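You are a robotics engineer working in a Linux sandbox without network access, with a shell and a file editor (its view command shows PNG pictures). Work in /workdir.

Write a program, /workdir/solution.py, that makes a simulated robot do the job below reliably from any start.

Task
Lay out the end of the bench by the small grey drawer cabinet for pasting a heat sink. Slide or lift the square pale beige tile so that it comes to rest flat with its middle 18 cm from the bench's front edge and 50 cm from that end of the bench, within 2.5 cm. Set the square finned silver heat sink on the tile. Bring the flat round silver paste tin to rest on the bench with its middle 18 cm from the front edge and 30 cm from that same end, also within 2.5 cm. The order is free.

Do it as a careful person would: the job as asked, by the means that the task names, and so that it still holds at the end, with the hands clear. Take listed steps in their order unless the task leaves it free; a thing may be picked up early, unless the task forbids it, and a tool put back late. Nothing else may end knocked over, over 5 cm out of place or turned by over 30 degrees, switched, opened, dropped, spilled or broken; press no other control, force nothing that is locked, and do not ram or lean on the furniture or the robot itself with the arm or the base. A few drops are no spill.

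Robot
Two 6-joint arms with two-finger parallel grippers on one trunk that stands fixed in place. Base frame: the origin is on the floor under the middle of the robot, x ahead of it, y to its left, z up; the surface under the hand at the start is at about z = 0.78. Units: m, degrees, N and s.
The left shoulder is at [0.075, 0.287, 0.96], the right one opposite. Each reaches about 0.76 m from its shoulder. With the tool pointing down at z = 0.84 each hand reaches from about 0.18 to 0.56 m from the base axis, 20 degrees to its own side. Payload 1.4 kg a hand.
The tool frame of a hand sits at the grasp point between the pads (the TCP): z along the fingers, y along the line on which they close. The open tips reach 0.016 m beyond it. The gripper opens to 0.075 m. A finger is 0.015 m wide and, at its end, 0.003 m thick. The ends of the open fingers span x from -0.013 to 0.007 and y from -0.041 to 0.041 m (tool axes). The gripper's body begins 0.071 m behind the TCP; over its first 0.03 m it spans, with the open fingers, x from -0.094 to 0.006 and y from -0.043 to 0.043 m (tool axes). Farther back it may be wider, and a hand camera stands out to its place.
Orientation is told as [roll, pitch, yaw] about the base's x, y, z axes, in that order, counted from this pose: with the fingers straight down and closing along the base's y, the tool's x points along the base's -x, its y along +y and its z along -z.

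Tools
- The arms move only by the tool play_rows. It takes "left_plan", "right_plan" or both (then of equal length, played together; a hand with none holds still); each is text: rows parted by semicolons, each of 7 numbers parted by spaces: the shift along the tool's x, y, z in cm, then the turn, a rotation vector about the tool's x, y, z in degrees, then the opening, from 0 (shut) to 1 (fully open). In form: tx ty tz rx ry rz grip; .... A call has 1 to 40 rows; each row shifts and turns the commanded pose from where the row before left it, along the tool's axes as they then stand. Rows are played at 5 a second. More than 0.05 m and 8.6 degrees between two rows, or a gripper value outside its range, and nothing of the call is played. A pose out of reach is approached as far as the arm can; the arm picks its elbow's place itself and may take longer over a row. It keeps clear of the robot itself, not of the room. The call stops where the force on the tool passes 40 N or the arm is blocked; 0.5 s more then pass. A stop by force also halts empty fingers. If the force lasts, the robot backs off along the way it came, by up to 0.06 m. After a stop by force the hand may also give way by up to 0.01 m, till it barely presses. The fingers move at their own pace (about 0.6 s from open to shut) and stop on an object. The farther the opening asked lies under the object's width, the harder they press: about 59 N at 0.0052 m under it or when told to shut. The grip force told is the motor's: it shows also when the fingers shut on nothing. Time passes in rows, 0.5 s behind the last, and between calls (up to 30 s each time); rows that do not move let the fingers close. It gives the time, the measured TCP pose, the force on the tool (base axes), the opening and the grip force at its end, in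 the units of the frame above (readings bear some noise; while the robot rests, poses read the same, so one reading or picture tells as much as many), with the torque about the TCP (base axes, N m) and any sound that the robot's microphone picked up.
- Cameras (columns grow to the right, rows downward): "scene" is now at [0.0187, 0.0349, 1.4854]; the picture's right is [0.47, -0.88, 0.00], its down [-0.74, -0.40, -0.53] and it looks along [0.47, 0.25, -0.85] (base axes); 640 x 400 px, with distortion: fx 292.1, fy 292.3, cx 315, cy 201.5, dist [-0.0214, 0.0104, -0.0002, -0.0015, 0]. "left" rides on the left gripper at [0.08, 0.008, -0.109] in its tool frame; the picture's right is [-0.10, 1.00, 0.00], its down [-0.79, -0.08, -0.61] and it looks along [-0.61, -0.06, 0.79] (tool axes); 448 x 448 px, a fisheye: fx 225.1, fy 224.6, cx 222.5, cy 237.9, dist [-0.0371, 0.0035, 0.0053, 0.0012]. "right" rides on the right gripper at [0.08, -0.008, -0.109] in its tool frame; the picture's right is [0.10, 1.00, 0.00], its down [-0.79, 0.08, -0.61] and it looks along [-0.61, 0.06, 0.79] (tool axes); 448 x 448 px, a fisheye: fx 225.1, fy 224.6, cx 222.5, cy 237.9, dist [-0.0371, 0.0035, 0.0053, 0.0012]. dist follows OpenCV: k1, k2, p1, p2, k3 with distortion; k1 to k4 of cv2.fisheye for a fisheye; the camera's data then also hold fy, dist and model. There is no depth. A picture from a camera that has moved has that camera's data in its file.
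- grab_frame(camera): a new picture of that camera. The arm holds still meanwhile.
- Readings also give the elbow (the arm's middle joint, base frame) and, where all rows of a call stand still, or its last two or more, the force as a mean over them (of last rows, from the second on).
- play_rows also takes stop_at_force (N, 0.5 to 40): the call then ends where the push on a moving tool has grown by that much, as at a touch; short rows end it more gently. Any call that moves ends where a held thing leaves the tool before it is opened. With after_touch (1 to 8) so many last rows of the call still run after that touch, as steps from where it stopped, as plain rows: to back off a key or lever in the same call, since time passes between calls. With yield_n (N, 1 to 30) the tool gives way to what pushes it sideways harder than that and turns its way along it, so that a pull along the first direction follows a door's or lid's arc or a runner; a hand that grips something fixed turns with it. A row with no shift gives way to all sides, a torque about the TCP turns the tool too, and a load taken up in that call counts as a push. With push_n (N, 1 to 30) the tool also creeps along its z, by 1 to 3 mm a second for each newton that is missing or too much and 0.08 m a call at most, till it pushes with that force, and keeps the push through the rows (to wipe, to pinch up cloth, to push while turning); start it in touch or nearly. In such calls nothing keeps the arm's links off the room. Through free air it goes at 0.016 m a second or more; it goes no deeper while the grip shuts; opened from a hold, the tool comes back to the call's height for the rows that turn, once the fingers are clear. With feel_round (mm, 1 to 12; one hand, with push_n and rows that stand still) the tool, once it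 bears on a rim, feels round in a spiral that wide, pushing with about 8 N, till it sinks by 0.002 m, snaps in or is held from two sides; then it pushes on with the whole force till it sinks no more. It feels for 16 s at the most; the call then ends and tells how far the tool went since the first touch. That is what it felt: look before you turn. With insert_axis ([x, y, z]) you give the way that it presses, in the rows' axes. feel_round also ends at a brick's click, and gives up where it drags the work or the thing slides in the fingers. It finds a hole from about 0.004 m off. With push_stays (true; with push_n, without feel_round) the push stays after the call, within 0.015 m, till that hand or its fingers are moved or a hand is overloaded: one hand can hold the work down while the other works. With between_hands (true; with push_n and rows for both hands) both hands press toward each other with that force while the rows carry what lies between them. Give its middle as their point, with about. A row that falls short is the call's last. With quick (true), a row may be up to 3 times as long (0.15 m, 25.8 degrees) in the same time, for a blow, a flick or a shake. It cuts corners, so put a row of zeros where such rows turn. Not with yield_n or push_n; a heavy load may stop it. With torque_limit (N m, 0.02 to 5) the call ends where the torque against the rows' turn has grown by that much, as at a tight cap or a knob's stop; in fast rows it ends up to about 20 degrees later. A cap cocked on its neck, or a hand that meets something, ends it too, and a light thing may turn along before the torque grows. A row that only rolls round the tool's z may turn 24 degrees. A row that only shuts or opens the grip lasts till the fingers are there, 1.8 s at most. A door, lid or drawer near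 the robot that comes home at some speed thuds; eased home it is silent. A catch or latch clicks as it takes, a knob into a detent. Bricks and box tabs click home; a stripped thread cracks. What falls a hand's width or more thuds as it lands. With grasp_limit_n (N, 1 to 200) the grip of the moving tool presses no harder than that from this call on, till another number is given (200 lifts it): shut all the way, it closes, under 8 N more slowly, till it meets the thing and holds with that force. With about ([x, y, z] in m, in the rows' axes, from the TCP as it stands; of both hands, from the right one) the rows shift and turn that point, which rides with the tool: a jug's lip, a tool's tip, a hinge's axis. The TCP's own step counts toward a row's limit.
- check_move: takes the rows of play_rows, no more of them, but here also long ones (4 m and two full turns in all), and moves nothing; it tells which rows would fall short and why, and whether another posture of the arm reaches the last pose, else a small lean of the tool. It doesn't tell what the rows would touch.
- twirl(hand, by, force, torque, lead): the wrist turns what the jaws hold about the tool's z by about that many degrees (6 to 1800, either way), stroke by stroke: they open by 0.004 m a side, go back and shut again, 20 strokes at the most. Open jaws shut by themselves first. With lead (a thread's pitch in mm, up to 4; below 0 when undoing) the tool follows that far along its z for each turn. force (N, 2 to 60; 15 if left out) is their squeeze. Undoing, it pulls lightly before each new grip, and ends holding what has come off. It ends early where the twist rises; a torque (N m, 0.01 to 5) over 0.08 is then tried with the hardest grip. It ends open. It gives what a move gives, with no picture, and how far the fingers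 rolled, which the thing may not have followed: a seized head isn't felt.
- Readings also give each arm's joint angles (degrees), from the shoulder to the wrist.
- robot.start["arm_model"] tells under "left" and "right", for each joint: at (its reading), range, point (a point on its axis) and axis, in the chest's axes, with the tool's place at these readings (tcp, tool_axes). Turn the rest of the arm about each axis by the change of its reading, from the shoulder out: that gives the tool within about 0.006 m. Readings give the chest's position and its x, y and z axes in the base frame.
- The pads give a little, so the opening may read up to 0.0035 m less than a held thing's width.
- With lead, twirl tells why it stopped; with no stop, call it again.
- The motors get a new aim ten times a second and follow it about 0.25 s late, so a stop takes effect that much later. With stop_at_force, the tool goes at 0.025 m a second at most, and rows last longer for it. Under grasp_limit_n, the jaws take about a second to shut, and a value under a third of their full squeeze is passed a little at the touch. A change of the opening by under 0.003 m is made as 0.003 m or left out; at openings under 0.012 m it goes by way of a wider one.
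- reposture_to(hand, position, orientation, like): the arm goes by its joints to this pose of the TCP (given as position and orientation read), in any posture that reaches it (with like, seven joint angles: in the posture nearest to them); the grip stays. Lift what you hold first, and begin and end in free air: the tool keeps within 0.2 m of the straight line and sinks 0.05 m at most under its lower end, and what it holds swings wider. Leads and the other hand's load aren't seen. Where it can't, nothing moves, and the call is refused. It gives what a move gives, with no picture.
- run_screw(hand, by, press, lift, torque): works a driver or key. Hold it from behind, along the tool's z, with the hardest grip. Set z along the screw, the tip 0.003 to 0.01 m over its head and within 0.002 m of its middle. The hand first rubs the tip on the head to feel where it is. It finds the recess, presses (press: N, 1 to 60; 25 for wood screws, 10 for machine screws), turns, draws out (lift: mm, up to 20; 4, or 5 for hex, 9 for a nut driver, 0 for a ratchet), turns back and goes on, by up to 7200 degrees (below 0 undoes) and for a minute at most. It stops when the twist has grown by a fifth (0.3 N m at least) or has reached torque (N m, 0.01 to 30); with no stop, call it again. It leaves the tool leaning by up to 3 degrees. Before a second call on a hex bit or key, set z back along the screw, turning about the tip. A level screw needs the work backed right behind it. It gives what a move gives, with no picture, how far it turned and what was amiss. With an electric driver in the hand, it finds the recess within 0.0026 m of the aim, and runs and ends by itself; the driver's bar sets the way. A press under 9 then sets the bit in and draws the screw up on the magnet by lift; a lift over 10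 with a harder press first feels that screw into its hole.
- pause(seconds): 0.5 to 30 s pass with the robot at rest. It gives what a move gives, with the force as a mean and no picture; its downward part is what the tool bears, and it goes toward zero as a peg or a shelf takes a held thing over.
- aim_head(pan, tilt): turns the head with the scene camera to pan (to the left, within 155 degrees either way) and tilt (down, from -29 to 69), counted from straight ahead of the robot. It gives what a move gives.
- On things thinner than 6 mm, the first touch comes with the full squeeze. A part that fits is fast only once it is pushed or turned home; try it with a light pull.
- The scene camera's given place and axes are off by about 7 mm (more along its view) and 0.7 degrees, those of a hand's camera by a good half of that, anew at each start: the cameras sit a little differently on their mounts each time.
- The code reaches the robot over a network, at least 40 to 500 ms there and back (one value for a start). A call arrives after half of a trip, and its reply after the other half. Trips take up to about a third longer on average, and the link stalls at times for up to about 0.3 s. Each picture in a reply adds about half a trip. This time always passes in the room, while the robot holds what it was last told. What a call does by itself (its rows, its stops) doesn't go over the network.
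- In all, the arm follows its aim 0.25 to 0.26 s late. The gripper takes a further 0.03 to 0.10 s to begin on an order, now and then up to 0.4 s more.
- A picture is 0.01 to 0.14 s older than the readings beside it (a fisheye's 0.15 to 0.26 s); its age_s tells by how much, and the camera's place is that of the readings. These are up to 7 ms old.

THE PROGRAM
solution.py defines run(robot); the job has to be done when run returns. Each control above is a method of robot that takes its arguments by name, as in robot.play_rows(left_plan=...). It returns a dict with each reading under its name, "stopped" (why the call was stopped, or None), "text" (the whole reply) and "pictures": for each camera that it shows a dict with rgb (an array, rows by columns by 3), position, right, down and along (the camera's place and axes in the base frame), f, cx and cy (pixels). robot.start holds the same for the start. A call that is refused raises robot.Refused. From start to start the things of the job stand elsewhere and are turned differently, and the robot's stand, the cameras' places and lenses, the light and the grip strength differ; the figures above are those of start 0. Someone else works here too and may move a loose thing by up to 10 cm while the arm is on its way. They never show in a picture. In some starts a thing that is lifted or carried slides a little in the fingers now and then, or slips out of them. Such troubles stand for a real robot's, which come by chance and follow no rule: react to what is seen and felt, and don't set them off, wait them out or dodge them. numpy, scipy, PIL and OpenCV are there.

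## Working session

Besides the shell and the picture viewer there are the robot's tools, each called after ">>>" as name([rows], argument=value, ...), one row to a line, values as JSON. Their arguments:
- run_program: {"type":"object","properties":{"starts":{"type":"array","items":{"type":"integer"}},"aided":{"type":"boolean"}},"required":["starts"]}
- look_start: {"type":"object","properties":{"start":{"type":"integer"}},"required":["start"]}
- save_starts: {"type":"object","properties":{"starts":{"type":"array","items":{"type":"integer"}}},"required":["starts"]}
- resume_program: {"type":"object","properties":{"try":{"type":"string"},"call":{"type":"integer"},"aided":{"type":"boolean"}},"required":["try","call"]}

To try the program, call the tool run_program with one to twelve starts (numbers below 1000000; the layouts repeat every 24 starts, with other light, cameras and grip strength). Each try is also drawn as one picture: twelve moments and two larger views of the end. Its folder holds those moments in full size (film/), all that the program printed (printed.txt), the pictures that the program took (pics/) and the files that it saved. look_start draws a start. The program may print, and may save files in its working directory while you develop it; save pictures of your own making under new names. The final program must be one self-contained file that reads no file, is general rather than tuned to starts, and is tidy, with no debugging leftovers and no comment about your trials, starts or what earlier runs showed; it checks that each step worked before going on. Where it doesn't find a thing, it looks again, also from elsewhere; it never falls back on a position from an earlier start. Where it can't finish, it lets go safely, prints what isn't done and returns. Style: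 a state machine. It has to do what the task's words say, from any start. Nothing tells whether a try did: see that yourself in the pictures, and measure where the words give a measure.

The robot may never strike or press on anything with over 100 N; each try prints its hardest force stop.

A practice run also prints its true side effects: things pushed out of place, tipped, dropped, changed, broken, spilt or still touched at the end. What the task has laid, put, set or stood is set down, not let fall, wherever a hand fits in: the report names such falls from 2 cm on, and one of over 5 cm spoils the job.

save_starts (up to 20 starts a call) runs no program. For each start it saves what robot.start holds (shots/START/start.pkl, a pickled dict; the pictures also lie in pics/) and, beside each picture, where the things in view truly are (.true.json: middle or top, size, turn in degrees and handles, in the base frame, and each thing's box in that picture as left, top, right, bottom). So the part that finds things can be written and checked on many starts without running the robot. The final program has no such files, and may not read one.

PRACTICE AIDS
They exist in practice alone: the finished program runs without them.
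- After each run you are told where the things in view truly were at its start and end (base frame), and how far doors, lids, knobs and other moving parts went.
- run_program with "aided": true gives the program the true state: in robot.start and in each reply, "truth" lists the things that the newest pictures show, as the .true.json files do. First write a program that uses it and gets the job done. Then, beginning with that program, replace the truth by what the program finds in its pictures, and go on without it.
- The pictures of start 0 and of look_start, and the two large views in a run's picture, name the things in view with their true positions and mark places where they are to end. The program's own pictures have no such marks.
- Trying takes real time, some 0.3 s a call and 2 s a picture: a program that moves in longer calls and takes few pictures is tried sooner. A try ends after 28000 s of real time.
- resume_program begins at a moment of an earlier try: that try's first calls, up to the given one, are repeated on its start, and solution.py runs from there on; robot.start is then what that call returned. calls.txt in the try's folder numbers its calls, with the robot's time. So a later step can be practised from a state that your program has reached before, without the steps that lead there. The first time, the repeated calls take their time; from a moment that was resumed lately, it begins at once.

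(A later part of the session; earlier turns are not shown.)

```bash
cd /workdir && cat src/20_view.py src/30_bench.py src/40_eye.py; cat dev/debug.py dev/brief.sh dev/show.sh
```

```text
# ---------------------------------------------------------------- pictures

class View:
    """A picture with the model of the camera that took it."""

    def __init__(self, picture):
        self.rgb = np.asarray(picture["rgb"], np.float32)
        self.grey = cv2.GaussianBlur(self.rgb.mean(axis=2), (0, 0), 0.6)
        self.position = np.array(picture["position"], float)
        axes = np.array([picture["right"], picture["down"], picture["along"]], float).T
        self.axes = Rotation.from_matrix(axes).as_matrix()
        self.focal = np.array([picture["f"], picture.get("fy", picture["f"])])
        self.centre = np.array([picture["cx"], picture["cy"]])
        self.dist = np.array(picture.get("dist", np.zeros(5)), float)
        self.fisheye = picture.get("model") == "fisheye"
        self.usable = np.ones(self.grey.shape, np.float32)

    def project(self, points):
        local = (np.asarray(points) - self.position) @ self.axes
        if self.fisheye:
            radius = np.hypot(local[..., 0], local[..., 1]) + 1e-12
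            angle = np.arctan2(radius, local[..., 2])
            bent = angle * np.polyval([*self.dist[3::-1], 1], angle ** 2)
            return local[..., :2] * (bent / radius)[..., None] * self.focal + self.centre
        depth = np.maximum(local[..., 2], 1e-3)
        x, y = local[..., 0] / depth, local[..., 1] / depth
        k1, k2, p1, p2, k3 = self.dist
        r2 = np.minimum(x * x + y * y, 4.0)
        scale = np.polyval([k3, k2, k1, 1], r2)
        bent = [x * scale + 2 * p1 * x * y + p2 * (r2 + 2 * x * x), y * scale + p1 * (r2 + 2 * y * y) + 2 * p2 * x * y]
        return np.stack(bent, axis=-1) * self.focal + self.centre

    def sample(self, pixels, image=None):
        image = self.grey if image is None else image
        return ndimage.map_coordinates(image, [pixels[..., 1], pixels[..., 0]], order=1, cval=0.0)

    def sees(self, pixels):
        return self.sample(pixels, self.usable) > 0.99

    def without(self, *hulls, margin=2):
        """The same view, with the hulls of these sets of points masked out."""
        hidden = np.zeros(self.grey.shape, np.uint8)
        for hull in hulls:
            cv2.fillConvexPoly(hidden, cv2.convexHull(np.round(self.project(hull)).astype(np.int32)), 1)
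        view = copy.copy(self)
        view.usable = self.usable * ~ndimage.binary_dilation(hidden, iterations=margin)
        return view

    def crossings(self, points, ways):
        """The pixels of edge points, and the edge's normals in the picture, toward its dark side."""
        pixels = self.project(points)
        along = self.project(points + ways[:, 1] * 1e-3) - pixels
        normals = along[:, ::-1] * [1, -1] / (length(along)[:, None] + 1e-12)
        outward = self.project(points + ways[:, 0] * 1e-3) - pixels
        return pixels, normals * np.sign((normals * outward).sum(axis=1))[:, None]

    def edges(self, points, ways, reach):
        """Look across expected edges from bright to dark, up to reach pixels each way.

        Gives the pixel where each edge was found, its normal in the picture and its strength (0 to 1; nan if hidden).
        """
        pixels, normals = self.crossings(points, ways)
        steps = np.arange(-reach - 1, reach + 1.01, 0.5)
        track = pixels[:, None] + steps[:, None] * normals[:, None]
        profile = self.sample(track)
        drop = profile[:, :-4] - profile[:, 4:]
        steps = steps[2:-2]
        best = np.argmax((drop * np.exp(-0.5 * (steps / (1.2 * reach)) ** 2))[:, 1:-1], axis=1) + 1
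        rows = np.arange(len(points))
        before, peak, after = drop[rows, best - 1], drop[rows, best], drop[rows, best + 1]
        fine = np.clip(0.5 * (after - before) / np.maximum(2 * peak - before - after, 1e-6), -1, 1)
        found = pixels + (steps[best] + 0.5 * fine)[:, None] * normals
        seen = self.sees(track[rows, best]) & self.sees(track[rows, best + 4]) & self.sees(pixels)
        strength = np.clip(peak / (0.2 * profile[rows, best + 4] + 6), 0, 1)
        return found, normals, np.where(seen, strength, np.nan)


def rim(xy, normals, z):
    """Edge points at height z, each with the way to its dark side and the way along it."""
    ways = np.stack([at_height(normals, 0.0), at_height(normals[:, ::-1] * [-1, 1], 0.0)], axis=1)
    return at_height(xy, z), ways


def fit_edges(view, model, spread, reaches, start=0.0, slop=0.9):
    """Adjust the parameters of model (likely within spread of zero) till its edges lie on those in view.

    Gives the parameters, the share of the visible edge that was met within slop pixels, and the visible share.
    An edge before a background as bright as the thing itself isn't visible.
    """
    spread = np.asarray(spread, float)
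    params = np.zeros(len(spread)) + start
    for reach in reaches:
        found, normals, strength = view.edges(*model(params), reach)
        strength = np.nan_to_num(strength)

        def misses(p):
            return ((view.project(model(p)[0]) - found) * normals).sum(axis=1)

        miss = misses(params)
        slope = np.stack([(misses(params + 0.01 * step) - miss) / 0.01 for step in np.diag(spread)], axis=1)
        change = np.zeros(len(spread))
        for softness in (reach, reach / 2, reach / 4):
            weight = strength ** 2 / (1 + ((miss + slope @ change) / softness) ** 2)
            change = -np.linalg.solve(slope.T @ (weight[:, None] * slope) + np.eye(len(spread)),
                                      slope.T @ (weight * miss) + params / spread)
        params = params + change * spread
    points, ways = model(params)
    found, normals, strength = view.edges(points, ways, 2 + np.ceil(np.max(slop)))
    pixels = view.project(points)
    met = strength * np.exp(-0.5 * (length(found - pixels) / slop) ** 4)
    seen = ~np.isnan(strength)
    if np.any(met > 0.7):
        inside, outside = (view.sample(pixels + side * normals) for side in (-1.5, 2.5))
        seen &= (met > 0.7) | (np.minimum(inside, outside) < 0.7 * np.median(inside[met > 0.7]))
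    return params, float(met[seen].mean()) if seen.any() else 0.0, float(seen.mean())


class Plan:
    """A grid over the bench; rows run along the base's x, columns along its y."""

    def __init__(self, low, high, cell):
        self.low, self.cell = np.array(low, float), cell
        axes = [np.arange(a, b, cell) for a, b in zip(low, high)]
        self.xy = np.stack(np.meshgrid(*axes, indexing="ij"), axis=-1)

    def index(self, xy):
        index = np.round((np.asarray(xy)[..., :2] - self.low) / self.cell).astype(int)
        return tuple(np.clip(index[..., k], 0, self.xy.shape[k] - 1) for k in (0, 1))


def guesses(view, shape, plan, foot, allowed, count=4, least=0.2):
    """The places on the plan where the picture looks most like the bright top of the shape."""
    pixels = view.project(at_height(plan.xy, foot + shape.height))
    flat = cv2.GaussianBlur(np.log(view.sample(pixels) + 20), (0, 0), 1.0)
    slope = np.stack(np.gradient(flat), axis=-1)
    slope *= ndimage.binary_erosion(view.sees(pixels), iterations=2)[..., None] / (length(slope)[..., None] + 0.04)
    half = int(shape.radius / plan.cell) + 2
    yaws = [0.0] if shape.is_round else np.radians(np.arange(0, 90, 6))
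    scores = np.zeros((len(yaws), *flat.shape), np.float32)
    for score, yaw in zip(scores, yaws):
        xy, normals = Thing(shape, np.zeros(2), yaw).outline(96)
        kernel = np.zeros((2 * half + 1, 2 * half + 1, 2), np.float32)
        np.add.at(kernel, tuple((np.round(xy / plan.cell).astype(int) + half).T), -normals / len(xy))
        for k in (0, 1):
            score += cv2.filter2D(slope[..., k], -1, kernel[..., k], borderType=cv2.BORDER_CONSTANT)
    best = scores.max(axis=0) * allowed
    things = []
    for _ in range(count):
        cell = np.unravel_index(np.argmax(best), best.shape)
        if best[cell] < least:
            break
        things.append(Thing(shape, plan.xy[cell], yaws[np.argmax(scores[:, cell[0], cell[1]])], foot, best[cell]))
        best[length(plan.xy - plan.xy[cell]) < 0.012] = 0
    return things


def settle(view, guess):
    """Fit a guess to the picture; match tells how well shape and size agree."""
    def placed(p):
        return replace(guess, xy=guess.xy + p[:2], yaw=guess.yaw + p[2])

    def model(p):
        thing = placed(p)
        xy, normals = thing.outline()
        return rim(xy + (p[3] - thing.shape.bevel) * normals, normals, thing.top)

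    params, met, seen = fit_edges(view, model, (0.01, 0.01, 0.2, 0.0004 + guess.shape.bevel / 2), (3, 2, 2))
    return replace(placed(params), match=met * seen)


# ---------------------------------------------------------------- the bench

TRIM_WIDTH = 0.0036


@dataclass
class Bench:
    """The bench's front corner at the cabinet's end, and the ways into and along the bench from there.

    cabinet holds how far the cabinet's near side is from the front edge, and its drawer face from the end.
    """
    corner: np.ndarray
    inward: np.ndarray
    along: np.ndarray
    cabinet: tuple = None

    def place(self, from_front, from_end):
        return self.corner + np.multiply.outer(from_front, self.inward) + np.multiply.outer(from_end, self.along)

    def measure(self, xy):
        """Distances of points from the front edge and from the end."""
        offset = np.asarray(xy)[..., :2] - self.corner
        return offset @ self.inward, offset @ self.along


def trim_strength(view, xy, inward):
    """How clearly the thin bright trim of the dark bench top runs through these points (0 to 1)."""
    def grey(shift):
        return view.sample(view.project(at_height(xy + shift * inward, BENCH_Z)))

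    trim, mat, beyond = grey(0.0), np.maximum(grey(0.008), grey(0.016)), grey(-0.008)
    return np.clip(np.minimum(trim - mat, 2 * (trim - beyond)) / (0.6 * mat + 20), 0, 1)


def find_trim(view, origin, inward_angle, angles, offsets, span):
    """The best straight run of trim, as a point on it and its inward normal; None if there is none."""
    best = (0.0, None, None)
    for angle in inward_angle + angles:
        inward, along = heading(angle), heading(angle - np.pi / 2)
        xy = origin + offsets[:, None, None] * inward + span[:, None] * along
        score = trim_strength(view, xy, inward).mean(axis=1)
        if score.max() > best[0]:
            best = (score.max(), xy[np.argmax(score)], inward)
    score, xy, inward = best
    if score < 0.3:
        return None
    shifts = np.linspace(-0.008, 0.008, 33)
    profile = view.sample(view.project(at_height(xy[:, None] + shifts[:, None] * inward, BENCH_Z)))
    weight = np.maximum(profile - (0.6 * profile.max(axis=1) + 0.4 * profile.min(axis=1))[:, None], 1e-6)
    xy = xy + (weight @ shifts / weight.sum(axis=1))[:, None] * inward
    xy = xy[trim_strength(view, xy, inward) > 0.3]
    if len(xy) < 12:
        return None
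    line = cv2.fitLine((xy * 1000).astype(np.float32), cv2.DIST_HUBER, 1.0, 0.01, 0.001).ravel().astype(float)
    normal = np.array([-line[1], line[0]])
    return line[2:] / 1000, normal * np.sign(normal @ inward)


def find_cabinet(view, bench):
    """The cabinet stands where the end's trim stops and a lighter wall rises from the bench top."""
    def shade(from_front, from_end, z):
        from_front, from_end, z = np.broadcast_arrays(from_front, from_end, z)
        pixels = view.project(at_height(bench.place(from_front, from_end), z))
        return np.where(view.sees(pixels), np.log(view.sample(pixels) + 10), np.nan)

    depths = np.arange(0.16, 0.48, 0.002)
    across = np.linspace(0.015, 0.13, 24)
    rise = shade(depths[:, None] + 0.005, across, BENCH_Z) - shade(depths[:, None] - 0.005, across, BENCH_Z)
    trim = trim_strength(view, bench.place(depths, np.full_like(depths, TRIM_WIDTH / 2)), bench.along)
    trim[np.isnan(shade(depths, 0.01, BENCH_Z))] = 0.5
    trim_stops = np.convolve(np.pad(trim, 15, mode="edge"), np.sign(np.arange(-15, 16)) / 15, mode="valid")
    score = np.nan_to_num(np.tanh(rise / 0.15)).mean(axis=1) + trim_stops
    if score.max() < 0.5:
        return None
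    depth = depths[np.argmax(score)]
    widths = np.arange(0.08, 0.30, 0.002)
    heights = BENCH_Z + np.linspace(0.03, 0.22, 40)
    step = shade(depth, widths[:, None] + 0.002, heights) - shade(depth, widths[:, None] - 0.002, heights)
    edge = np.nan_to_num(np.tanh(np.abs(step) / 0.12)).mean(axis=1)
    return depth, widths[np.argmax(edge > 0.7 * edge.max())] + 0.004


def find_bench(view):
    front = find_trim(view, np.zeros(2), 0.0, np.radians(np.arange(-20, 20.1, 0.5)),
                      np.arange(0.14, 0.50, 0.002), np.linspace(-0.22, 0.35, 90))
    if front is None:
        return None
    on_front, inward = front
    along = heading(bearing(inward) - np.pi / 2)
    end = find_trim(view, on_front, bearing(along), np.radians(np.arange(-4, 4.1, 0.5)),
                    np.arange(-0.75, -0.15, 0.002), -np.linspace(0.01, 0.28, 70))
    if end is None:
        return None
    on_end, end_normal = end
    corner = np.linalg.solve([inward, end_normal], [inward @ on_front, end_normal @ on_end])
    return Bench(corner - (inward + along) * TRIM_WIDTH / 2, inward, along)


# ---------------------------------------------------------------- the hand cameras

FULL_OPENING = 0.075
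FINGER_INNER_EDGE = np.array([[-0.0046, 0.0375, 0.016], [-0.0186, 0.0375, 0.0], [-0.0377, 0.0375, -0.03]])
FINGER_OUTER_EDGE = np.array([[0.005, 0.0411, 0.016], [0.005, 0.0467, -0.012], [0.005, 0.0562, -0.034],
                              [0.005, 0.0618, -0.048]])
FINGER_ROOT = np.array([[0.005, 0.064, -0.066], [-0.055, 0.064, -0.066], [-0.055, 0.0375, -0.05]])


@dataclass
class Pose:
    position: np.ndarray
    axes: np.ndarray

    def apply(self, points):
        return self.position + np.asarray(points) @ self.axes.T

    def local(self, points):
        return (np.asarray(points) - self.position) @ self.axes

    def shifted(self, shift):
        return Pose(self.position + shift, self.axes)

    def spun(self, angle, pivot):
        """This pose, turned about the vertical through a point."""
        spin = turn(UP * angle)
        return Pose(pivot + spin @ (self.position - pivot), spin @ self.axes)


def finger(points, side, opening):
    """Points of the fully open finger, moved to the given side and opening."""
    return (points - [0, (FULL_OPENING - opening) / 2, 0]) * [1, side, 1]


def finger_edges(opening):
    points, ways = [], []
    for side, (edge, dark) in itertools.product((1, -1), ((FINGER_INNER_EDGE, (1, 0, 0)),
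                                                          (FINGER_OUTER_EDGE, (0, -1, 0)))):
        edge = finger(edge, side, opening)
        for start, end in zip(edge, edge[1:]):
            points += [start + share * (end - start) for share in np.linspace(0.1, 0.9, 7)]
            ways += [[np.multiply(dark, [1, side, 1]), (end - start) / length(end - start)]] * 7
    return np.array(points), np.array(ways)


class Eye:
    """A hand camera; its true seat on the gripper is learnt from where it sees the open fingers."""

    def __init__(self):
        self.seat, self.certainty = np.zeros(6), 0.5

    def view(self, picture, read, opening):
        """The picture in the tool's frame, with the gripper itself masked out."""
        view = View(picture)
        view.position = read.axes.T @ (view.position - read.position)
        view.axes = read.axes.T @ view.axes
        if opening > FULL_OPENING - 0.002 and self.certainty < 0.9:
            self.learn_seat(view, opening)
        view.position, view.axes = view.position + self.seat[:3], turn(self.seat[3:]) @ view.axes
        hull = np.vstack([FINGER_INNER_EDGE, FINGER_OUTER_EDGE, FINGER_ROOT])
        body = np.array(list(itertools.product((0.008, -0.09), np.linspace(-0.07, 0.07, 5), (-0.062, -0.2))))
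        rows, columns = np.indices(view.grey.shape)
        view.usable *= np.hypot(columns - view.centre[0], rows - view.centre[1]) < view.focal[0]
        return view.without(finger(hull, 1, opening), finger(hull, -1, opening), body)

    def learn_seat(self, view, opening):
        points, ways = finger_edges(opening)
        shifts = np.array(list(itertools.product(np.arange(-0.014, 0.0141, 0.002), repeat=3)))[:, None]
        across = ways[:, 0] * [0.0045, 0.0015, 0]
        bright, dark = (view.sample(view.project(points + sign * across - shifts)) + 8 for sign in (-1, 1))
        rough = shifts[np.argmax(np.tanh(4 * np.log(bright / dark)).mean(axis=1)), 0]

        def model(p):
            return (points - rough - p[:3] - view.position) @ turn(p[3:]) + view.position, ways

        params, met, _ = fit_edges(view, model, [0.004] * 3 + [0.005] * 3, (4, 3, 2, 2))
        if met > self.certainty:
            self.seat, self.certainty = np.concatenate([rough + params[:3], params[3:]]), met


def mounted(view, pose):
    """A view given in the tool's frame, as it stands in the room when the tool is at pose."""
    placed = copy.copy(view)
    placed.position, placed.axes = pose.apply(view.position), pose.axes @ view.axes
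    return placed


def thing_edges(thing):
    """A mark: edge points, their ways, and by how much the light may make each seem farther in or out."""
    xy, normals = thing.outline()
    return *rim(xy - thing.shape.bevel * normals, normals, thing.top), np.full(len(xy), 2 * thing.shape.bevel)


def bench_edges(bench):
    """The inner sides of the trim along the front and along the end, as marks."""
    front = bench.place(np.full(40, TRIM_WIDTH), np.linspace(0.02, 0.7, 40))
    end = bench.place(np.linspace(0.02, bench.cabinet[0] - 0.03, 24), np.full(24, TRIM_WIDTH))
    return [(*rim(xy, np.tile(normal, (len(xy), 1)), BENCH_Z), np.zeros(len(xy)))
            for xy, normal in ((front, bench.inward), (end, bench.along))]


def fit_pose(view, pose, marks, reaches, shift, tilt, yaw, height=None):
    """The tool's pose from which the edges in marks lie where the hand camera sees them.

    shift, tilt and yaw tell how far from pose it is likely to be; height is its likeliest height.
    """
    points, ways, slack = (np.concatenate(part) for part in zip(*marks))
    likely = at_height(pose.position[:2], pose.position[2] if height is None else height)

    def model(p):
        spin = turn(p[3:6])
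        return (points + p[6] * slack[:, None] * ways[:, 0] - likely - p[:3]) @ spin + pose.position, ways @ spin

    placed = mounted(view, pose)
    slop = 0.9 + 0.4 * slack * view.focal[0] / length(points - placed.position)
    params, met, seen = fit_edges(placed, model, [shift, shift, shift / 2, tilt, tilt, yaw, 1.0], reaches,
                                  np.pad(pose.position - likely, (0, 4)), slop)
    return Pose(likely + params[:3], turn(params[3:6]) @ pose.axes), met, seen


def agreement(view, pose, mark):
    """The share of a mark's visible edge that lies where it should, and the share that is visible."""
    return fit_pose(view, pose, [mark], (3, 2), 0.0006, 0.001, 0.001)[1:]


def sight_thing(view, pose, thing, window, tilt=0.003):
    """The tool's pose relative to a thing that is expected within window of where it should appear."""
    plan = Plan(thing.xy - window - thing.shape.radius - 0.01, thing.xy + window + thing.shape.radius + 0.01, 0.0015)
    near = length(plan.xy - thing.xy) < window
    starts = [(np.inf, pose)]
    for rise in np.arange(-3, 4) * min(window / 5, 0.006):
        for guess in guesses(mounted(view, pose), thing.shape, plan, thing.foot + rise, near, count=2):
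            twist = 0.0 if thing.shape.is_round else wrap(thing.yaw - guess.yaw, np.pi / 2)
            spin = turn(UP * np.clip(twist, -0.2, 0.2))
            position = at_height(thing.xy, thing.top) + spin @ (pose.position - at_height(guess.xy, guess.top))
            starts.append((guess.match, Pose(position, spin @ pose.axes)))
    best, best_score = None, 0.0
    for _, start in sorted(starts, key=lambda item: -item[0])[:6]:
        fitted, met, seen = fit_pose(view, start, [thing_edges(thing)], (6, 4, 3, 2, 2), window / 4, tilt,
                                     0.003 if thing.shape.is_round else 0.06, pose.position[2])
        if length(rotvec(fitted.axes @ pose.axes.T)) > 0.25 or abs(fitted.position[2] - pose.position[2]) > 0.03:
            continue
        if met > 0.72 and seen > 0.35 and met * seen > best_score:
            best, best_score = fitted, met * seen
    return best


def same_range(view, pose, fitted, thing):
    """A bevelled thing's size in the picture tells little of its distance: keep that as it is from pose."""
    if not thing.shape.bevel:
        return fitted
    ray = at_height(thing.xy, thing.top) - fitted.apply(view.position)
    return fitted.shifted(ray * (ray @ (pose.position - fitted.position)) / (ray @ ray))


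def likely_turns(view, pose, rough, pivot, marks, count=4):
    """Poses that see the pivot as rough does, turned a little from pose so that the marks come near edges."""
    points, ways, _ = (np.concatenate(part) for part in zip(*marks))
    normals = mounted(view, rough).crossings(points, ways)[1]
    spins = np.radians(list(itertools.product(np.arange(-7.5, 7.6, 1.5), repeat=3)))
    axes = turn(spins) @ pose.axes
    pixels = view.project((points - pivot) @ axes + rough.local(pivot))
    score = 0.0
    for size in (3, 7):
        bright = view.sample(pixels - size / 2 * normals, ndimage.maximum_filter(view.grey, size))
        dark = view.sample(pixels + size / 2 * normals, ndimage.minimum_filter(view.grey, size))
        score += (np.clip((bright - dark) / (0.6 * dark + 25), 0, 1) * view.sees(pixels)).sum(axis=1)
    score -= 300 * length(spins) ** 2
    poses = []
    for _ in range(count):
        best = np.argmax(score)
        poses.append(Pose(pivot - axes[best] @ rough.local(pivot), axes[best]))
        score[length(spins - spins[best]) < 0.05] = -np.inf
    return poses


def sight(view, pose, thing, marks, window):
    """The tool's pose on the map, from the thing and from other marks in view.

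    Gives the pose (None if the thing isn't there) and whether the other marks bear it out.
    """
    rough = sight_thing(view, pose, thing, window, tilt=0.03)
    if rough is None:
        return None, False
    own, fits = thing_edges(thing), []
    for start in likely_turns(view, pose, rough, at_height(thing.xy, thing.top), [own, *marks]):
        fitted = fit_pose(view, start, [own, own, *marks], (7, 5, 4, 3, 2), 0.012, 0.03, 0.03)[0]
        fits.append((np.array([agreement(view, fitted, mark) for mark in [own, *marks]]).T, fitted))
    (met, seen), fitted = max(fits, key=lambda fit: fit[0][0] @ fit[0][1])
    met, seen = met[1:], seen[1:]
    if met @ seen < 0.4 * seen.sum() or np.any((seen > 0.8) & (met < 0.3)):
        return rough, seen.sum() < 0.5
    close = fit_pose(view, fitted, [own], (4, 3, 2, 2), 0.004, 0.003, 0.003)[0]
    return same_range(view, fitted, close, thing), True


def sight_again(view, pose, thing):
    """A small correction of the tool's pose by a thing that was sighted just before; None if it has gone."""
    fitted = sight_thing(view, pose, thing, 0.02)
    fitted = fitted and same_range(view, pose, fitted, thing)
    return fitted if fitted and length(fitted.position - pose.position) < 0.01 else None


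# ======== development only
import pickle, traceback, time as _time
_N={'tile':'ceramic tile','sink':'spare heat sink','tin':'thermal paste tin'}
_LOG=[]; _VERB=VERBOSE
def _f(v,k=1e3): return '['+' '.join('%.1f'%(x*k) for x in v)+']'
def _ang(p):
    e=Rotation.from_matrix(p.axes@TOOL_DOWN).as_euler('yxz',degrees=True); return 'yaw %.0f tilt %.0f lean %.0f'%(e[2],-e[0],e[1])
_OUT=[]
def _p(*a): _OUT.append(' '.join(str(x) for x in a))
_print=print
def print(*a): _p('##',*a); _print(*a)
class _Proxy:
    def __init__(s,r): s._r=r; s.start=r.start; s.Refused=r.Refused; s.job=None; s.n=0; s.t=0
    def __getattr__(s,name):
        fn=getattr(s._r,name)
        def call(**kw):
            res=fn(**kw); s.n+=1
            if name=='grab_frame':
                j=s.job; cam=kw['camera']; rec=dict(n=s.n,cam=cam,pic=res['pictures'][cam],truth=res.get('truth'))
                if cam in HANDS:
                    a=j.arms[cam]; rec.update(read=(a.read.position,a.read.axes),pose=(a.pose.position,a.pose.axes),opening=a.opening,seat=(a.eye.seat,a.eye.certainty))
                    if j.held: rec['held']=((j.held[0].position,j.held[0].axes),(j.held[1].shape.name,j.held[1].xy,j.held[1].yaw,j.held[1].foot))
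                    if j.world: rec['bench']=(j.world.bench.corner,j.world.bench.inward,j.world.bench.along,j.world.bench.cabinet); rec['things']={t.shape.name:(t.xy,t.yaw,t.foot) for t in j.world.things.values()}
                _LOG.append(rec)
                T={t['name']:t for t in res.get('truth') or []}
                _p('   pic',len(_LOG)-1,cam,'call',s.n,' '.join('%s %s y%.0f t%.0f'%(k,_f(T[n]['centre']),T[n]['yaw'],T[n]['tilt']) for k,n in _N.items() if n in T))
            elif name=='check_move': _p('   check',res['text'][-200:].replace('\n',' '))
            elif 'out of reach' in res.get('text',''): _p('   SHORT',[l for l in res['text'].splitlines() if 'out of reach' in l])
            elif res.get('stopped'): _p('   STOPPED',res['text'].splitlines()[-2:])
            if 'time' in res: s.t=res['time']; s.last=res
            return res
        return call
def _wrap(cls,name,after=None,before=None):
    fn=getattr(cls,name)
    def w(self,*a,**k):
        b=before(self,*a,**k) if before else None
        r=fn(self,*a,**k)
        if after: after(self,r,b,*a,**k)
        return r
    setattr(cls,name,w)
def _mv(self,r,b,*poses,**k):
    g=poses[-1]; _p('  move',self.hand,'t %.1f'%self.robot.t,'to',_f(g.position),'err',_f(self.pose.position-g.position),_f(rotvec(self.pose.axes@g.axes.T),57.3),'tipz %.1f'%((self.pose.apply(FINGERTIP)[2]-BENCH_Z)*1e3),'sag',_f(self.sag,57.3),'op %.1f'%(self.opening*1e3),'sp %.0f'%(self.link.spare(self.read)*1e3),'F',self.robot.last[self.hand+'_wrist_force'])
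_wrap(Arm,'move',_mv)
_wrap(Arm,'correct',lambda s,r,b,p:_p('  correct by',_f(p.position-b.position),_f(rotvec(p.axes@b.axes.T),57.3),'shift',_f(s.shift),_f(s.twist,57.3),'tipz %.1f'%((s.pose.apply(FINGERTIP)[2]-BENCH_Z)*1e3)),lambda s,p:s.pose)
def _ch(self,r,b):
    j=self.step; w=self.world
    if w: _p('  world',_f(w.bench.corner),'ang %.1f'%np.degrees(bearing(w.bench.inward)),_f(w.bench.cabinet),' '.join('%s %s uw%s y%.0f f%.0f m%.2f'%(t.shape.name,_f(t.xy),_f(w.bench.measure(t.xy)),np.degrees(t.yaw),(t.foot-BENCH_Z)*1e3,t.match) for t in w.things.values()))
    if r==State.APPROACH:
        g=j.goal if isinstance(j,Push) else j.goal.xy
        _p('  plan',type(j).__name__,j.thing.shape.name,j.hand,_ang(j.contact),'->',_f(g),_f(w.bench.measure(g)))
_wrap(Job,'choose',_ch)
for _s in State:
    if hasattr(Job,_s.value): _wrap(Job,_s.value,None,lambda self,_s=_s:_p(_s.value.upper(),'t',getattr(self.robot,'t',0),'call',self.robot.n))
def run(robot):
    p=_Proxy(robot); job=Job(p); p.job=job
    try: job.run()
    except Exception: _p(traceback.format_exc()); _print(traceback.format_exc()[-600:])
    finally:
        try:
            T={}
            for r in _LOG:
                for t in r['truth'] or []: T[t['name']]=t
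            if T:
                b=T['repair bench']['centre']; c={k:np.array(T[n]['centre']) for k,n in _N.items()}; uw=lambda p:np.array([p[0]-b[0]+.644,b[1]+1.37-p[1]])
                _print('RESULT tile %.0f tin %.0f sink %.0f z%.0f steps %d'%(length(uw(c['tile'])-[.18,.5])*1e3,length(uw(c['tin'])-[.18,.3])*1e3,length((c['sink']-c['tile'])[:2])*1e3,c['sink'][2]*1e3,job.steps))
        except Exception as e: _print('no result',e)
        open('debug.txt','w').write('\n'.join(_OUT)+'\n')
        st={k:v for k,v in robot.start.items()}
        pickle.dump((st,_LOG),open('log.pkl','wb'))
#!/bin/sh
# plans, worlds and troubles of a run
grep -n "plan\|world\|##\|STOPPED\|SHORT\|fall short" /workdir/runs/$1/debug.txt | sed -E 's/world \[[^]]*\] ang [-0-9.]+ //; s/(tile|sink|tin) \[[^]]*\] uw/\1 /g; s/\.[0-9]([] ])/\1/g; s/ m1.00//g; s/ f0//g; s/heat |paste //g; s/  +/ /g' | cut -c1-190
#!/bin/sh
# usage: show.sh run from to
sed -n "$2,$3p" /workdir/runs/$1/debug.txt | sed -E 's/ sag \[[^]]*\]//; s/ F \[.*//; s/  move (left|right) t/ mv/; s/\.0 /  /g; s/\.0\]/]/g; s/  +/ /g' | cut -c1-${4:-170}
```

>>> run_program(starts=[30,32,33,34,35,36], aided=true)

```text
start 30: the program ran to its end; ended at 251 s after 143 calls; force stops 0; side effects: none; picture: runs/016_start30/film.png
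truly, at the start (base frame, m): ceramic tile middle [0.291, -0.044, 0.784], turned -76.0 degrees; repair bench middle [0.884, -1.06, 0.39], turned 180.0 degrees; spare heat sink middle [0.501, 0.207, 0.791], turned -98.0 degrees; thermal paste tin middle [0.542, 0.03, 0.789], turned 9.0 degrees; second left small parts cabinet drawer middle [0.605, 0.22, 0.955], slid to 0.0 (shut 0.0, open 0.125); top left small parts cabinet drawer middle [0.605, 0.22, 1.028], slid to 0.0 (shut 0.0, open 0.125); third left small parts cabinet drawer middle [0.605, 0.22, 0.882], slid to 0.0 (shut 0.0, open 0.125); bottom left small parts cabinet drawer middle [0.605, 0.22, 0.809], slid to 0.0 (shut 0.0, open 0.125); job card middle [0.575, -0.11, 0.78], turned -99.0 degrees; grey block battery middle [0.555, -0.288, 0.803], turned -172.0 degrees; button board middle [0.63, -0.22, 0.786], turned -163.0 degrees; second second small parts cabinet drawer middle [0.702, 0.22, 0.955], slid to 0.0 (shut 0.0, open 0.125); top second small parts cabinet drawer middle [0.702, 0.22, 1.028], slid to 0.0 (shut 0.0, open 0.125); third second small parts cabinet drawer middle [0.702, 0.22, 0.882], slid to 0.0 (shut 0.0, open 0.125); purple block battery middle [0.618, -0.338, 0.803], turned 142.0 degrees; bottom second small parts cabinet drawer middle [0.702, 0.22, 0.809], slid to 0.0 (shut 0.0, open 0.125)
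truly, at the end (base frame, m): ceramic tile middle [0.418, -0.188, 0.784], turned -59.0 degrees; repair bench middle [0.884, -1.06, 0.39], turned 180.0 degrees; spare heat sink middle [0.419, -0.192, 0.799], turned -147.0 degrees; thermal paste tin middle [0.416, 0.01, 0.789], turned 9.0 degrees; top left small parts cabinet drawer middle [0.605, 0.22, 1.028], slid to 0.0 (shut 0.0, open 0.125); grey block battery middle [0.555, -0.288, 0.803], turned -172.0 degrees; second left small parts cabinet drawer middle [0.605, 0.22, 0.955], slid to 0.0 (shut 0.0, open 0.125); third left small parts cabinet drawer middle [0.605, 0.22, 0.882], slid to 0.0 (shut 0.0, open 0.125)
truly, parts that move: second left small parts cabinet drawer slides from 0 (shut) to 125 (open) mm: 0 at the start, 0 to 0 on the way, 0 at the end; top left small parts cabinet drawer slides from 0 (shut) to 125 (open) mm: 0 at the start, 0 to 0 on the way, 0 at the end; third left small parts cabinet drawer slides from 0 (shut) to 125 (open) mm: 0 at the start, 0 to 0 on the way, 0 at the end; bottom left small parts cabinet drawer slides from 0 (shut) to 125 (open) mm: 0 at the start, 0 to 0 on the way, 0 at the end; second second small parts cabinet drawer slides from 0 (shut) to 125 (open) mm: 0 at the start, 0 to 0 on the way, 0 at the end; top second small parts cabinet drawer slides from 0 (shut) to 125 (open) mm: 0 at the start, 0 to 0 on the way, 0 at the end; third second small parts cabinet drawer slides from 0 (shut) to 125 (open) mm: 0 at the start, 0 to 0 on the way, 0 at the end; bottom second small parts cabinet drawer slides from 0 (shut) to 125 (open) mm: 0 at the start, 0 to 0 on the way, 0 at the end
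The tile seems to have been moved
RESULT tile 3 tin 4 sink 4 z799 steps 5

start 32: the program ran to its end; ended at 173 s after 107 calls; force stops 0; side effects: none; picture: runs/016_start32/film.png
truly, at the start (base frame, m): ceramic tile middle [0.413, -0.017, 0.784], turned -66.0 degrees; repair bench middle [0.984, -1.06, 0.39], turned 180.0 degrees; spare heat sink middle [0.598, 0.275, 0.791], turned -84.0 degrees; thermal paste tin middle [0.601, 0.056, 0.789], turned 154.0 degrees; job card middle [0.675, -0.11, 0.78], turned -99.0 degrees; grey block battery middle [0.655, -0.288, 0.803], turned -172.0 degrees; second left small parts cabinet drawer middle [0.705, 0.22, 0.955], slid to 0.0 (shut 0.0, open 0.125); top left small parts cabinet drawer middle [0.705, 0.22, 1.028], slid to 0.0 (shut 0.0, open 0.125); third left small parts cabinet drawer middle [0.705, 0.22, 0.882], slid to 0.0 (shut 0.0, open 0.125)
truly, at the end (base frame, m): ceramic tile middle [0.519, -0.192, 0.784], turned -82.0 degrees; repair bench middle [0.984, -1.06, 0.39], turned 180.0 degrees; spare heat sink middle [0.52, -0.192, 0.799], turned -85.0 degrees; thermal paste tin middle [0.521, 0.006, 0.789], turned 154.0 degrees
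truly, parts that move: second left small parts cabinet drawer slides from 0 (shut) to 125 (open) mm: 0 at the start, 0 to 0 on the way, 0 at the end; top left small parts cabinet drawer slides from 0 (shut) to 125 (open) mm: 0 at the start, 0 to 0 on the way, 0 at the end; third left small parts cabinet drawer slides from 0 (shut) to 125 (open) mm: 0 at the start, 0 to 0 on the way, 0 at the end; bottom left small parts cabinet drawer slides from 0 (shut) to 125 (open) mm: 0 at the start, 0 to 0 on the way, 0 at the end; third second small parts cabinet drawer slides from 0 (shut) to 125 (open) mm: 0 at the start, 0 to 0 on the way, 0 at the end; bottom second small parts cabinet drawer slides from 0 (shut) to 125 (open) mm: 0 at the start, 0 to 0 on the way, 0 at the end; second second small parts cabinet drawer slides from 0 (shut) to 125 (open) mm: 0 at the start, 0 to 0 on the way, 0 at the end; top second small parts cabinet drawer slides from 0 (shut) to 125 (open) mm: 0 at the start, 0 to 0 on the way, 0 at the end
Trouble in approach: the tile seems to have been moved
RESULT tile 2 tin 4 sink 1 z799 steps 5

start 33: the program ran to its end; ended at 157 s after 84 calls; force stops 0; side effects: none; picture: runs/016_start33/film.png
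truly, at the start (base frame, m): ceramic tile middle [0.363, -0.003, 0.784], turned -24.0 degrees; repair bench middle [0.934, -1.06, 0.39], turned -180.0 degrees; spare heat sink middle [0.52, 0.247, 0.791], turned 145.0 degrees; thermal paste tin middle [0.606, 0.088, 0.789], turned -18.0 degrees; second left small parts cabinet drawer middle [0.655, 0.22, 0.955], slid to 0.0 (shut 0.0, open 0.125); top left small parts cabinet drawer middle [0.655, 0.22, 1.028], slid to 0.0 (shut 0.0, open 0.125); third left small parts cabinet drawer middle [0.655, 0.22, 0.882], slid to 0.0 (shut 0.0, open 0.125); bottom left small parts cabinet drawer middle [0.655, 0.22, 0.809], slid to 0.0 (shut 0.0, open 0.125); job card middle [0.625, -0.11, 0.78], turned -99.0 degrees; grey block battery middle [0.605, -0.288, 0.803], turned -172.0 degrees; second second small parts cabinet drawer middle [0.752, 0.22, 0.955], slid to 0.0 (shut 0.0, open 0.125); top second small parts cabinet drawer middle [0.752, 0.22, 1.028], slid to 0.0 (shut 0.0, open 0.125); third second small parts cabinet drawer middle [0.752, 0.22, 0.882], slid to 0.0 (shut 0.0, open 0.125); button board middle [0.68, -0.22, 0.786], turned -163.0 degrees; bottom second small parts cabinet drawer middle [0.752, 0.22, 0.809], slid to 0.0 (shut 0.0, open 0.125)
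truly, at the end (base frame, m): ceramic tile middle [0.471, -0.191, 0.784], turned -21.0 degrees; repair bench middle [0.934, -1.06, 0.39], turned -180.0 degrees; spare heat sink middle [0.469, -0.193, 0.799], turned 50.0 degrees; thermal paste tin middle [0.472, 0.005, 0.789], turned -17.0 degrees
truly, parts that move: second left small parts cabinet drawer slides from 0 (shut) to 125 (open) mm: 0 at the start, 0 to 0 on the way, 0 at the end; top left small parts cabinet drawer slides from 0 (shut) to 125 (open) mm: 0 at the start, 0 to 0 on the way, 0 at the end; third left small parts cabinet drawer slides from 0 (shut) to 125 (open) mm: 0 at the start, 0 to 0 on the way, 0 at the end; bottom left small parts cabinet drawer slides from 0 (shut) to 125 (open) mm: 0 at the start, 0 to 0 on the way, 0 at the end; second second small parts cabinet drawer slides from 0 (shut) to 125 (open) mm: 0 at the start, 0 to 0 on the way, 0 at the end; top second small parts cabinet drawer slides from 0 (shut) to 125 (open) mm: 0 at the start, 0 to 0 on the way, 0 at the end; third second small parts cabinet drawer slides from 0 (shut) to 125 (open) mm: 0 at the start, 0 to 0 on the way, 0 at the end; bottom second small parts cabinet drawer slides from 0 (shut) to 125 (open) mm: 0 at the start, 0 to 0 on the way, 0 at the end
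RESULT tile 1 tin 5 sink 3 z799 steps 3

start 34: the program ran to its end; ended at 205 s after 115 calls; force stops 0; side effects: none; picture: runs/016_start34/film.png
truly, at the start (base frame, m): ceramic tile middle [0.388, 0.103, 0.784], turned -33.0 degrees; repair bench middle [0.934, -1.06, 0.39], turned 180.0 degrees; spare heat sink middle [0.525, 0.216, 0.791], turned -174.0 degrees; thermal paste tin middle [0.545, 0.026, 0.789], turned -176.0 degrees; second left small parts cabinet drawer middle [0.655, 0.22, 0.955], slid to 0.0 (shut 0.0, open 0.125); top left small parts cabinet drawer middle [0.655, 0.22, 1.028], slid to 0.0 (shut 0.0, open 0.125); bottom left small parts cabinet drawer middle [0.655, 0.22, 0.809], slid to 0.0 (shut 0.0, open 0.125); job card middle [0.625, -0.11, 0.78], turned -99.0 degrees
truly, at the end (base frame, m): ceramic tile middle [0.471, -0.192, 0.784], turned -32.0 degrees; repair bench middle [0.934, -1.06, 0.39], turned 180.0 degrees; spare heat sink middle [0.474, -0.196, 0.799], turned 149.0 degrees; thermal paste tin middle [0.474, 0.011, 0.789], turned -176.0 degrees
truly, parts that move: second left small parts cabinet drawer slides from 0 (shut) to 125 (open) mm: 0 at the start, 0 to 0 on the way, 0 at the end; top left small parts cabinet drawer slides from 0 (shut) to 125 (open) mm: 0 at the start, 0 to 0 on the way, 0 at the end; bottom left small parts cabinet drawer slides from 0 (shut) to 125 (open) mm: 0 at the start, 0 to 0 on the way, 0 at the end; third left small parts cabinet drawer slides from 0 (shut) to 125 (open) mm: 0 at the start, 0 to 0 on the way, 0 at the end; third second small parts cabinet drawer slides from 0 (shut) to 125 (open) mm: 0 at the start, 0 to 0 on the way,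 0 at the end; bottom second small parts cabinet drawer slides from 0 (shut) to 125 (open) mm: 0 at the start, 0 to 0 on the way, 0 at the end; second second small parts cabinet drawer slides from 0 (shut) to 125 (open) mm: 0 at the start, 0 to 0 on the way, 0 at the end; top second small parts cabinet drawer slides from 0 (shut) to 125 (open) mm: 0 at the start, 0 to 0 on the way, 0 at the end
RESULT tile 2 tin 4 sink 5 z799 steps 4

start 35: the program ran to its end; ended at 172 s after 84 calls; force stops 0; side effects: none; picture: runs/016_start35/film.png
truly, at the start (base frame, m): ceramic tile middle [0.45, -0.052, 0.784], turned -52.0 degrees; repair bench middle [0.934, -1.01, 0.39], turned 180.0 degrees; spare heat sink middle [0.465, 0.319, 0.791], turned -110.0 degrees; thermal paste tin middle [0.558, 0.249, 0.789], turned 160.0 degrees; second left small parts cabinet drawer middle [0.655, 0.27, 0.955], slid to 0.0 (shut 0.0, open 0.125); spare capacitor middle [0.66, 0.231, 0.872], turned 171.0 degrees; top left small parts cabinet drawer middle [0.655, 0.27, 1.028], slid to 0.0 (shut 0.0, open 0.125); third left small parts cabinet drawer middle [0.655, 0.27, 0.882], slid to 0.0 (shut 0.0, open 0.125); bottom left small parts cabinet drawer middle [0.655, 0.27, 0.809], slid to 0.0 (shut 0.0, open 0.125); grey block battery middle [0.605, -0.238, 0.803], turned -172.0 degrees; paste spreader middle [0.65, -0.37, 0.784], turned 156.0 degrees; job card middle [0.625, -0.06, 0.78], turned -99.0 degrees; second second small parts cabinet drawer middle [0.752, 0.27, 0.955], slid to 0.0 (shut 0.0, open 0.125); top second small parts cabinet drawer middle [0.752, 0.27, 1.028], slid to 0.0 (shut 0.0, open 0.125); third second small parts cabinet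 drawer middle [0.752, 0.27, 0.882], slid to 0.0 (shut 0.0, open 0.125); purple block battery middle [0.668, -0.288, 0.803], turned 142.0 degrees
truly, at the end (base frame, m): ceramic tile middle [0.467, -0.135, 0.784], turned -65.0 degrees; repair bench middle [0.934, -1.01, 0.39], turned 180.0 degrees; spare heat sink middle [0.471, -0.138, 0.799], turned 129.0 degrees; thermal paste tin middle [0.468, 0.052, 0.789], turned 160.0 degrees
truly, parts that move: second left small parts cabinet drawer slides from 0 (shut) to 125 (open) mm: 0 at the start, 0 to 0 on the way, 0 at the end; top left small parts cabinet drawer slides from 0 (shut) to 125 (open) mm: 0 at the start, 0 to 0 on the way, 0 at the end; third left small parts cabinet drawer slides from 0 (shut) to 125 (open) mm: 0 at the start, 0 to 0 on the way, 0 at the end; bottom left small parts cabinet drawer slides from 0 (shut) to 125 (open) mm: 0 at the start, 0 to 0 on the way, 0 at the end; second second small parts cabinet drawer slides from 0 (shut) to 125 (open) mm: 0 at the start, 0 to 0 on the way, 0 at the end; top second small parts cabinet drawer slides from 0 (shut) to 125 (open) mm: 0 at the start, 0 to 0 on the way, 0 at the end; third second small parts cabinet drawer slides from 0 (shut) to 125 (open) mm: 0 at the start, 0 to 0 on the way, 0 at the end; bottom second small parts cabinet drawer slides from 0 (shut) to 125 (open) mm: 0 at the start, 0 to 0 on the way, 0 at the end
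Trouble in approach: the tile seems to have been moved
RESULT tile 6 tin 8 sink 5 z799 steps 4

start 36: the program ran to its end; ended at 125 s after 82 calls; force stops 0; side effects: none; picture: runs/016_start36/film.png
truly, at the start (base frame, m): ceramic tile middle [0.319, -0.013, 0.784], turned 149.0 degrees; repair bench middle [0.884, -1.06, 0.39], turned 180.0 degrees; spare heat sink middle [0.429, 0.128, 0.791], turned 8.0 degrees; thermal paste tin middle [0.485, 0.023, 0.789], turned 65.0 degrees; top left small parts cabinet drawer middle [0.605, 0.22, 1.028], slid to 0.0 (shut 0.0, open 0.125); second left small parts cabinet drawer middle [0.605, 0.22, 0.955], slid to 0.0 (shut 0.0, open 0.125); job card middle [0.575, -0.11, 0.78], turned -99.0 degrees; third left small parts cabinet drawer middle [0.605, 0.22, 0.882], slid to 0.0 (shut 0.0, open 0.125); grey block battery middle [0.555, -0.288, 0.803], turned -172.0 degrees; button board middle [0.63, -0.22, 0.786], turned -163.0 degrees; top second small parts cabinet drawer middle [0.702, 0.22, 1.028], slid to 0.0 (shut 0.0, open 0.125); second second small parts cabinet drawer middle [0.702, 0.22, 0.955], slid to 0.0 (shut 0.0, open 0.125); purple block battery middle [0.618, -0.338, 0.803], turned 142.0 degrees; green block battery middle [0.655, -0.295, 0.803], turned -155.0 degrees; third second small parts cabinet drawer middle [0.702, 0.22, 0.882], slid to 0.0 (shut 0.0, open 0.125); ink pad middle [0.69, -0.12, 0.785], turned -167.0 degrees
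truly, at the end (base frame, m): ceramic tile middle [0.418, -0.191, 0.784], turned 155.0 degrees; repair bench middle [0.884, -1.06, 0.39], turned 180.0 degrees; spare heat sink middle [0.421, -0.192, 0.799], turned -27.0 degrees; thermal paste tin middle [0.415, 0.008, 0.789], turned 65.0 degrees; top left small parts cabinet drawer middle [0.605, 0.22, 1.028], slid to 0.0 (shut 0.0, open 0.125); grey block battery middle [0.555, -0.288, 0.803], turned -172.0 degrees; second left small parts cabinet drawer middle [0.605, 0.22, 0.955], slid to 0.0 (shut 0.0, open 0.125); third left small parts cabinet drawer middle [0.605, 0.22, 0.882], slid to 0.0 (shut 0.0, open 0.125)
truly, parts that move: top left small parts cabinet drawer slides from 0 (shut) to 125 (open) mm: 0 at the start, 0 to 0 on the way, 0 at the end; second left small parts cabinet drawer slides from 0 (shut) to 125 (open) mm: 0 at the start, 0 to 0 on the way, 0 at the end; third left small parts cabinet drawer slides from 0 (shut) to 125 (open) mm: 0 at the start, 0 to 0 on the way, 0 at the end; top second small parts cabinet drawer slides from 0 (shut) to 125 (open) mm: 0 at the start, 0 to 0 on the way, 0 at the end; second second small parts cabinet drawer slides from 0 (shut) to 125 (open) mm: 0 at the start, 0 to 0 on the way, 0 at the end; third second small parts cabinet drawer slides from 0 (shut) to 125 (open) mm: 0 at the start, 0 to 0 on the way, 0 at the end; bottom left small parts cabinet drawer slides from 0 (shut) to 125 (open) mm: 0 at the start, 0 to 0 on the way, 0 at the end; bottom second small parts cabinet drawer slides from 0 (shut) to 125 (open) mm: 0 at the start, 0 to 0 on the way, 0 at the end
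RESULT tile 2 tin 5 sink 3 z799 steps 3
```

```bash
cd /workdir && for s in 30 32 34 35; do echo == $s; dev/brief.sh 016_start$s; done
```

```text
== 30
4: check right hand would fall short: row 9, 10 (row 9: the arm would meet the robot's body; short by 0.018 m and 0 degrees; another posture of the arm reaches the last pose)
6: [316 164] sink [263 101] y83 tin [307 279] y0 tile [51 353] y14
7: plan Push tile right yaw 131 tilt 8 lean 0 -> [431 -192] [180 500]
53: [316 164] sink [263 101] y83 tin [307 279] y0 tile [183 505] y6
54: plan Carry sink left yaw -7 tilt 44 lean 0 -> [434 -198] [183 505]
76:## The tile seems to have been moved
95: [316 164] sink [261 105] y81 m0.99 tin [307 279] y0 tile [186 584] y21
96: plan Push tile right yaw -85 tilt 8 lean 0 -> [431 -192] [180 500]
132: [316 164] sink [261 105] y81 m0.99 tin [307 279] y0 tile [180 499] y31
133: plan Carry sink left yaw -9 tilt 44 lean 0 -> [431 -191] [180 499]
161: [316 164] tin [307 279] y0 tile [180 499] y31 m0.77 sink [180 502] y33 f8 m0.48
162: plan Carry tin left yaw -30 tilt 30 lean 0 -> [430 7] [180 300]
184: [316 164] tin [179 299] y0 tile [180 499] y31 m0.77 sink [180 502] y33 f8 m0.48
== 32
5: [310 164] sink [254 35] y5 tin [259 251] y0 tile [72 323] y24
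6: plan Push tile right yaw 121 tilt 8 lean 0 -> [506 -188] [180 500]
12:## Trouble in approach: the tile seems to have been moved
19: [310 164] sink [254 35] y4 tin [259 251] y0 tile [92 389] y27
20: plan Push tile right yaw 128 tilt 8 lean 0 -> [506 -188] [180 500]
63: [310 164] sink [254 34] y5 tin [259 251] y0 tile [177 496] y8
64: plan Carry sink left yaw 5 tilt 35 lean 0 -> [406 -8] [80 320]
87: [310 164] sink [81 319] y5 tin [259 251] y0 tile [177 496] y9
88: plan Carry sink right yaw 5 tilt 20 lean 0 -> [503 -184] [177 496]
115: [310 164] tin [259 251] y0 tile [177 496] y9 m0.65 sink [177 497] y5 f8 m0.46
116: plan Carry tin left yaw -30 tilt 40 lean 0 -> [506 11] [180 300]
138: [310 164] tin [180 300] y0 tile [177 496] y9 m0.65 sink [177 497] y5 f8 m0.46
== 34
5: [306 166] sink [231 92] y4 tin [251 280] y0 tile [96 205] y57
6: plan Push tile right yaw 105 tilt 32 lean 0 -> [457 -181] [180 500]
66: [306 166] sink [231 92] y4 tin [251 280] y0 tile [172 488] y57
67: plan Push tile right yaw 121 tilt 8 lean 0 -> [457 -181] [180 500]
97: [306 166] sink [231 92] y4 tin [251 280] y0 tile [177 494] y58
98: plan Carry sink left yaw 4 tilt 44 lean 0 -> [454 -175] [177 494]
129: [306 166] tin [251 280] y0 tile [178 494] y58 m0.77 sink [181 498] y59 f8 m0.41
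130: plan Carry tin left yaw -60 tilt 30 lean 0 -> [458 18] [180 300]
155: [306 166] tin [182 295] y0 tile [178 494] y58 m0.77 sink [181 498] y60 f8 m0.41
== 35
5: [314 166] sink [176 39] y70 m0.98 tin [270 109] y0 tile [160 413] y38
6: plan Push tile right yaw 103 tilt 16 lean 0 -> [478 -131] [180 500]
12:## Trouble in approach: the tile seems to have been moved
19: [312 166] sink [176 39] y70 m0.98 tin [270 109] y0 tile [81 431] y38
20: plan Push tile right yaw 145 tilt -0 lean 0 -> [478 -131] [180 500]
59: [316 164] sink [176 39] y70 m0.98 tin [270 109] y0 tile [178 495] y25
60: plan Carry sink left yaw 70 tilt 40 lean 0 -> [476 -127] [178 495]
88: [316 164] tin [271 109] y0 tile [177 495] y25 m0.62 sink [181 499] y39 f8 m0.44
89: plan Carry tin left yaw -0 tilt 40 lean 0 -> [477 68] [180 300]
110: [314 166] tin [180 307] y0 tile [177 495] y25 m0.62 sink [181 499] y40 f8 m0.44
```

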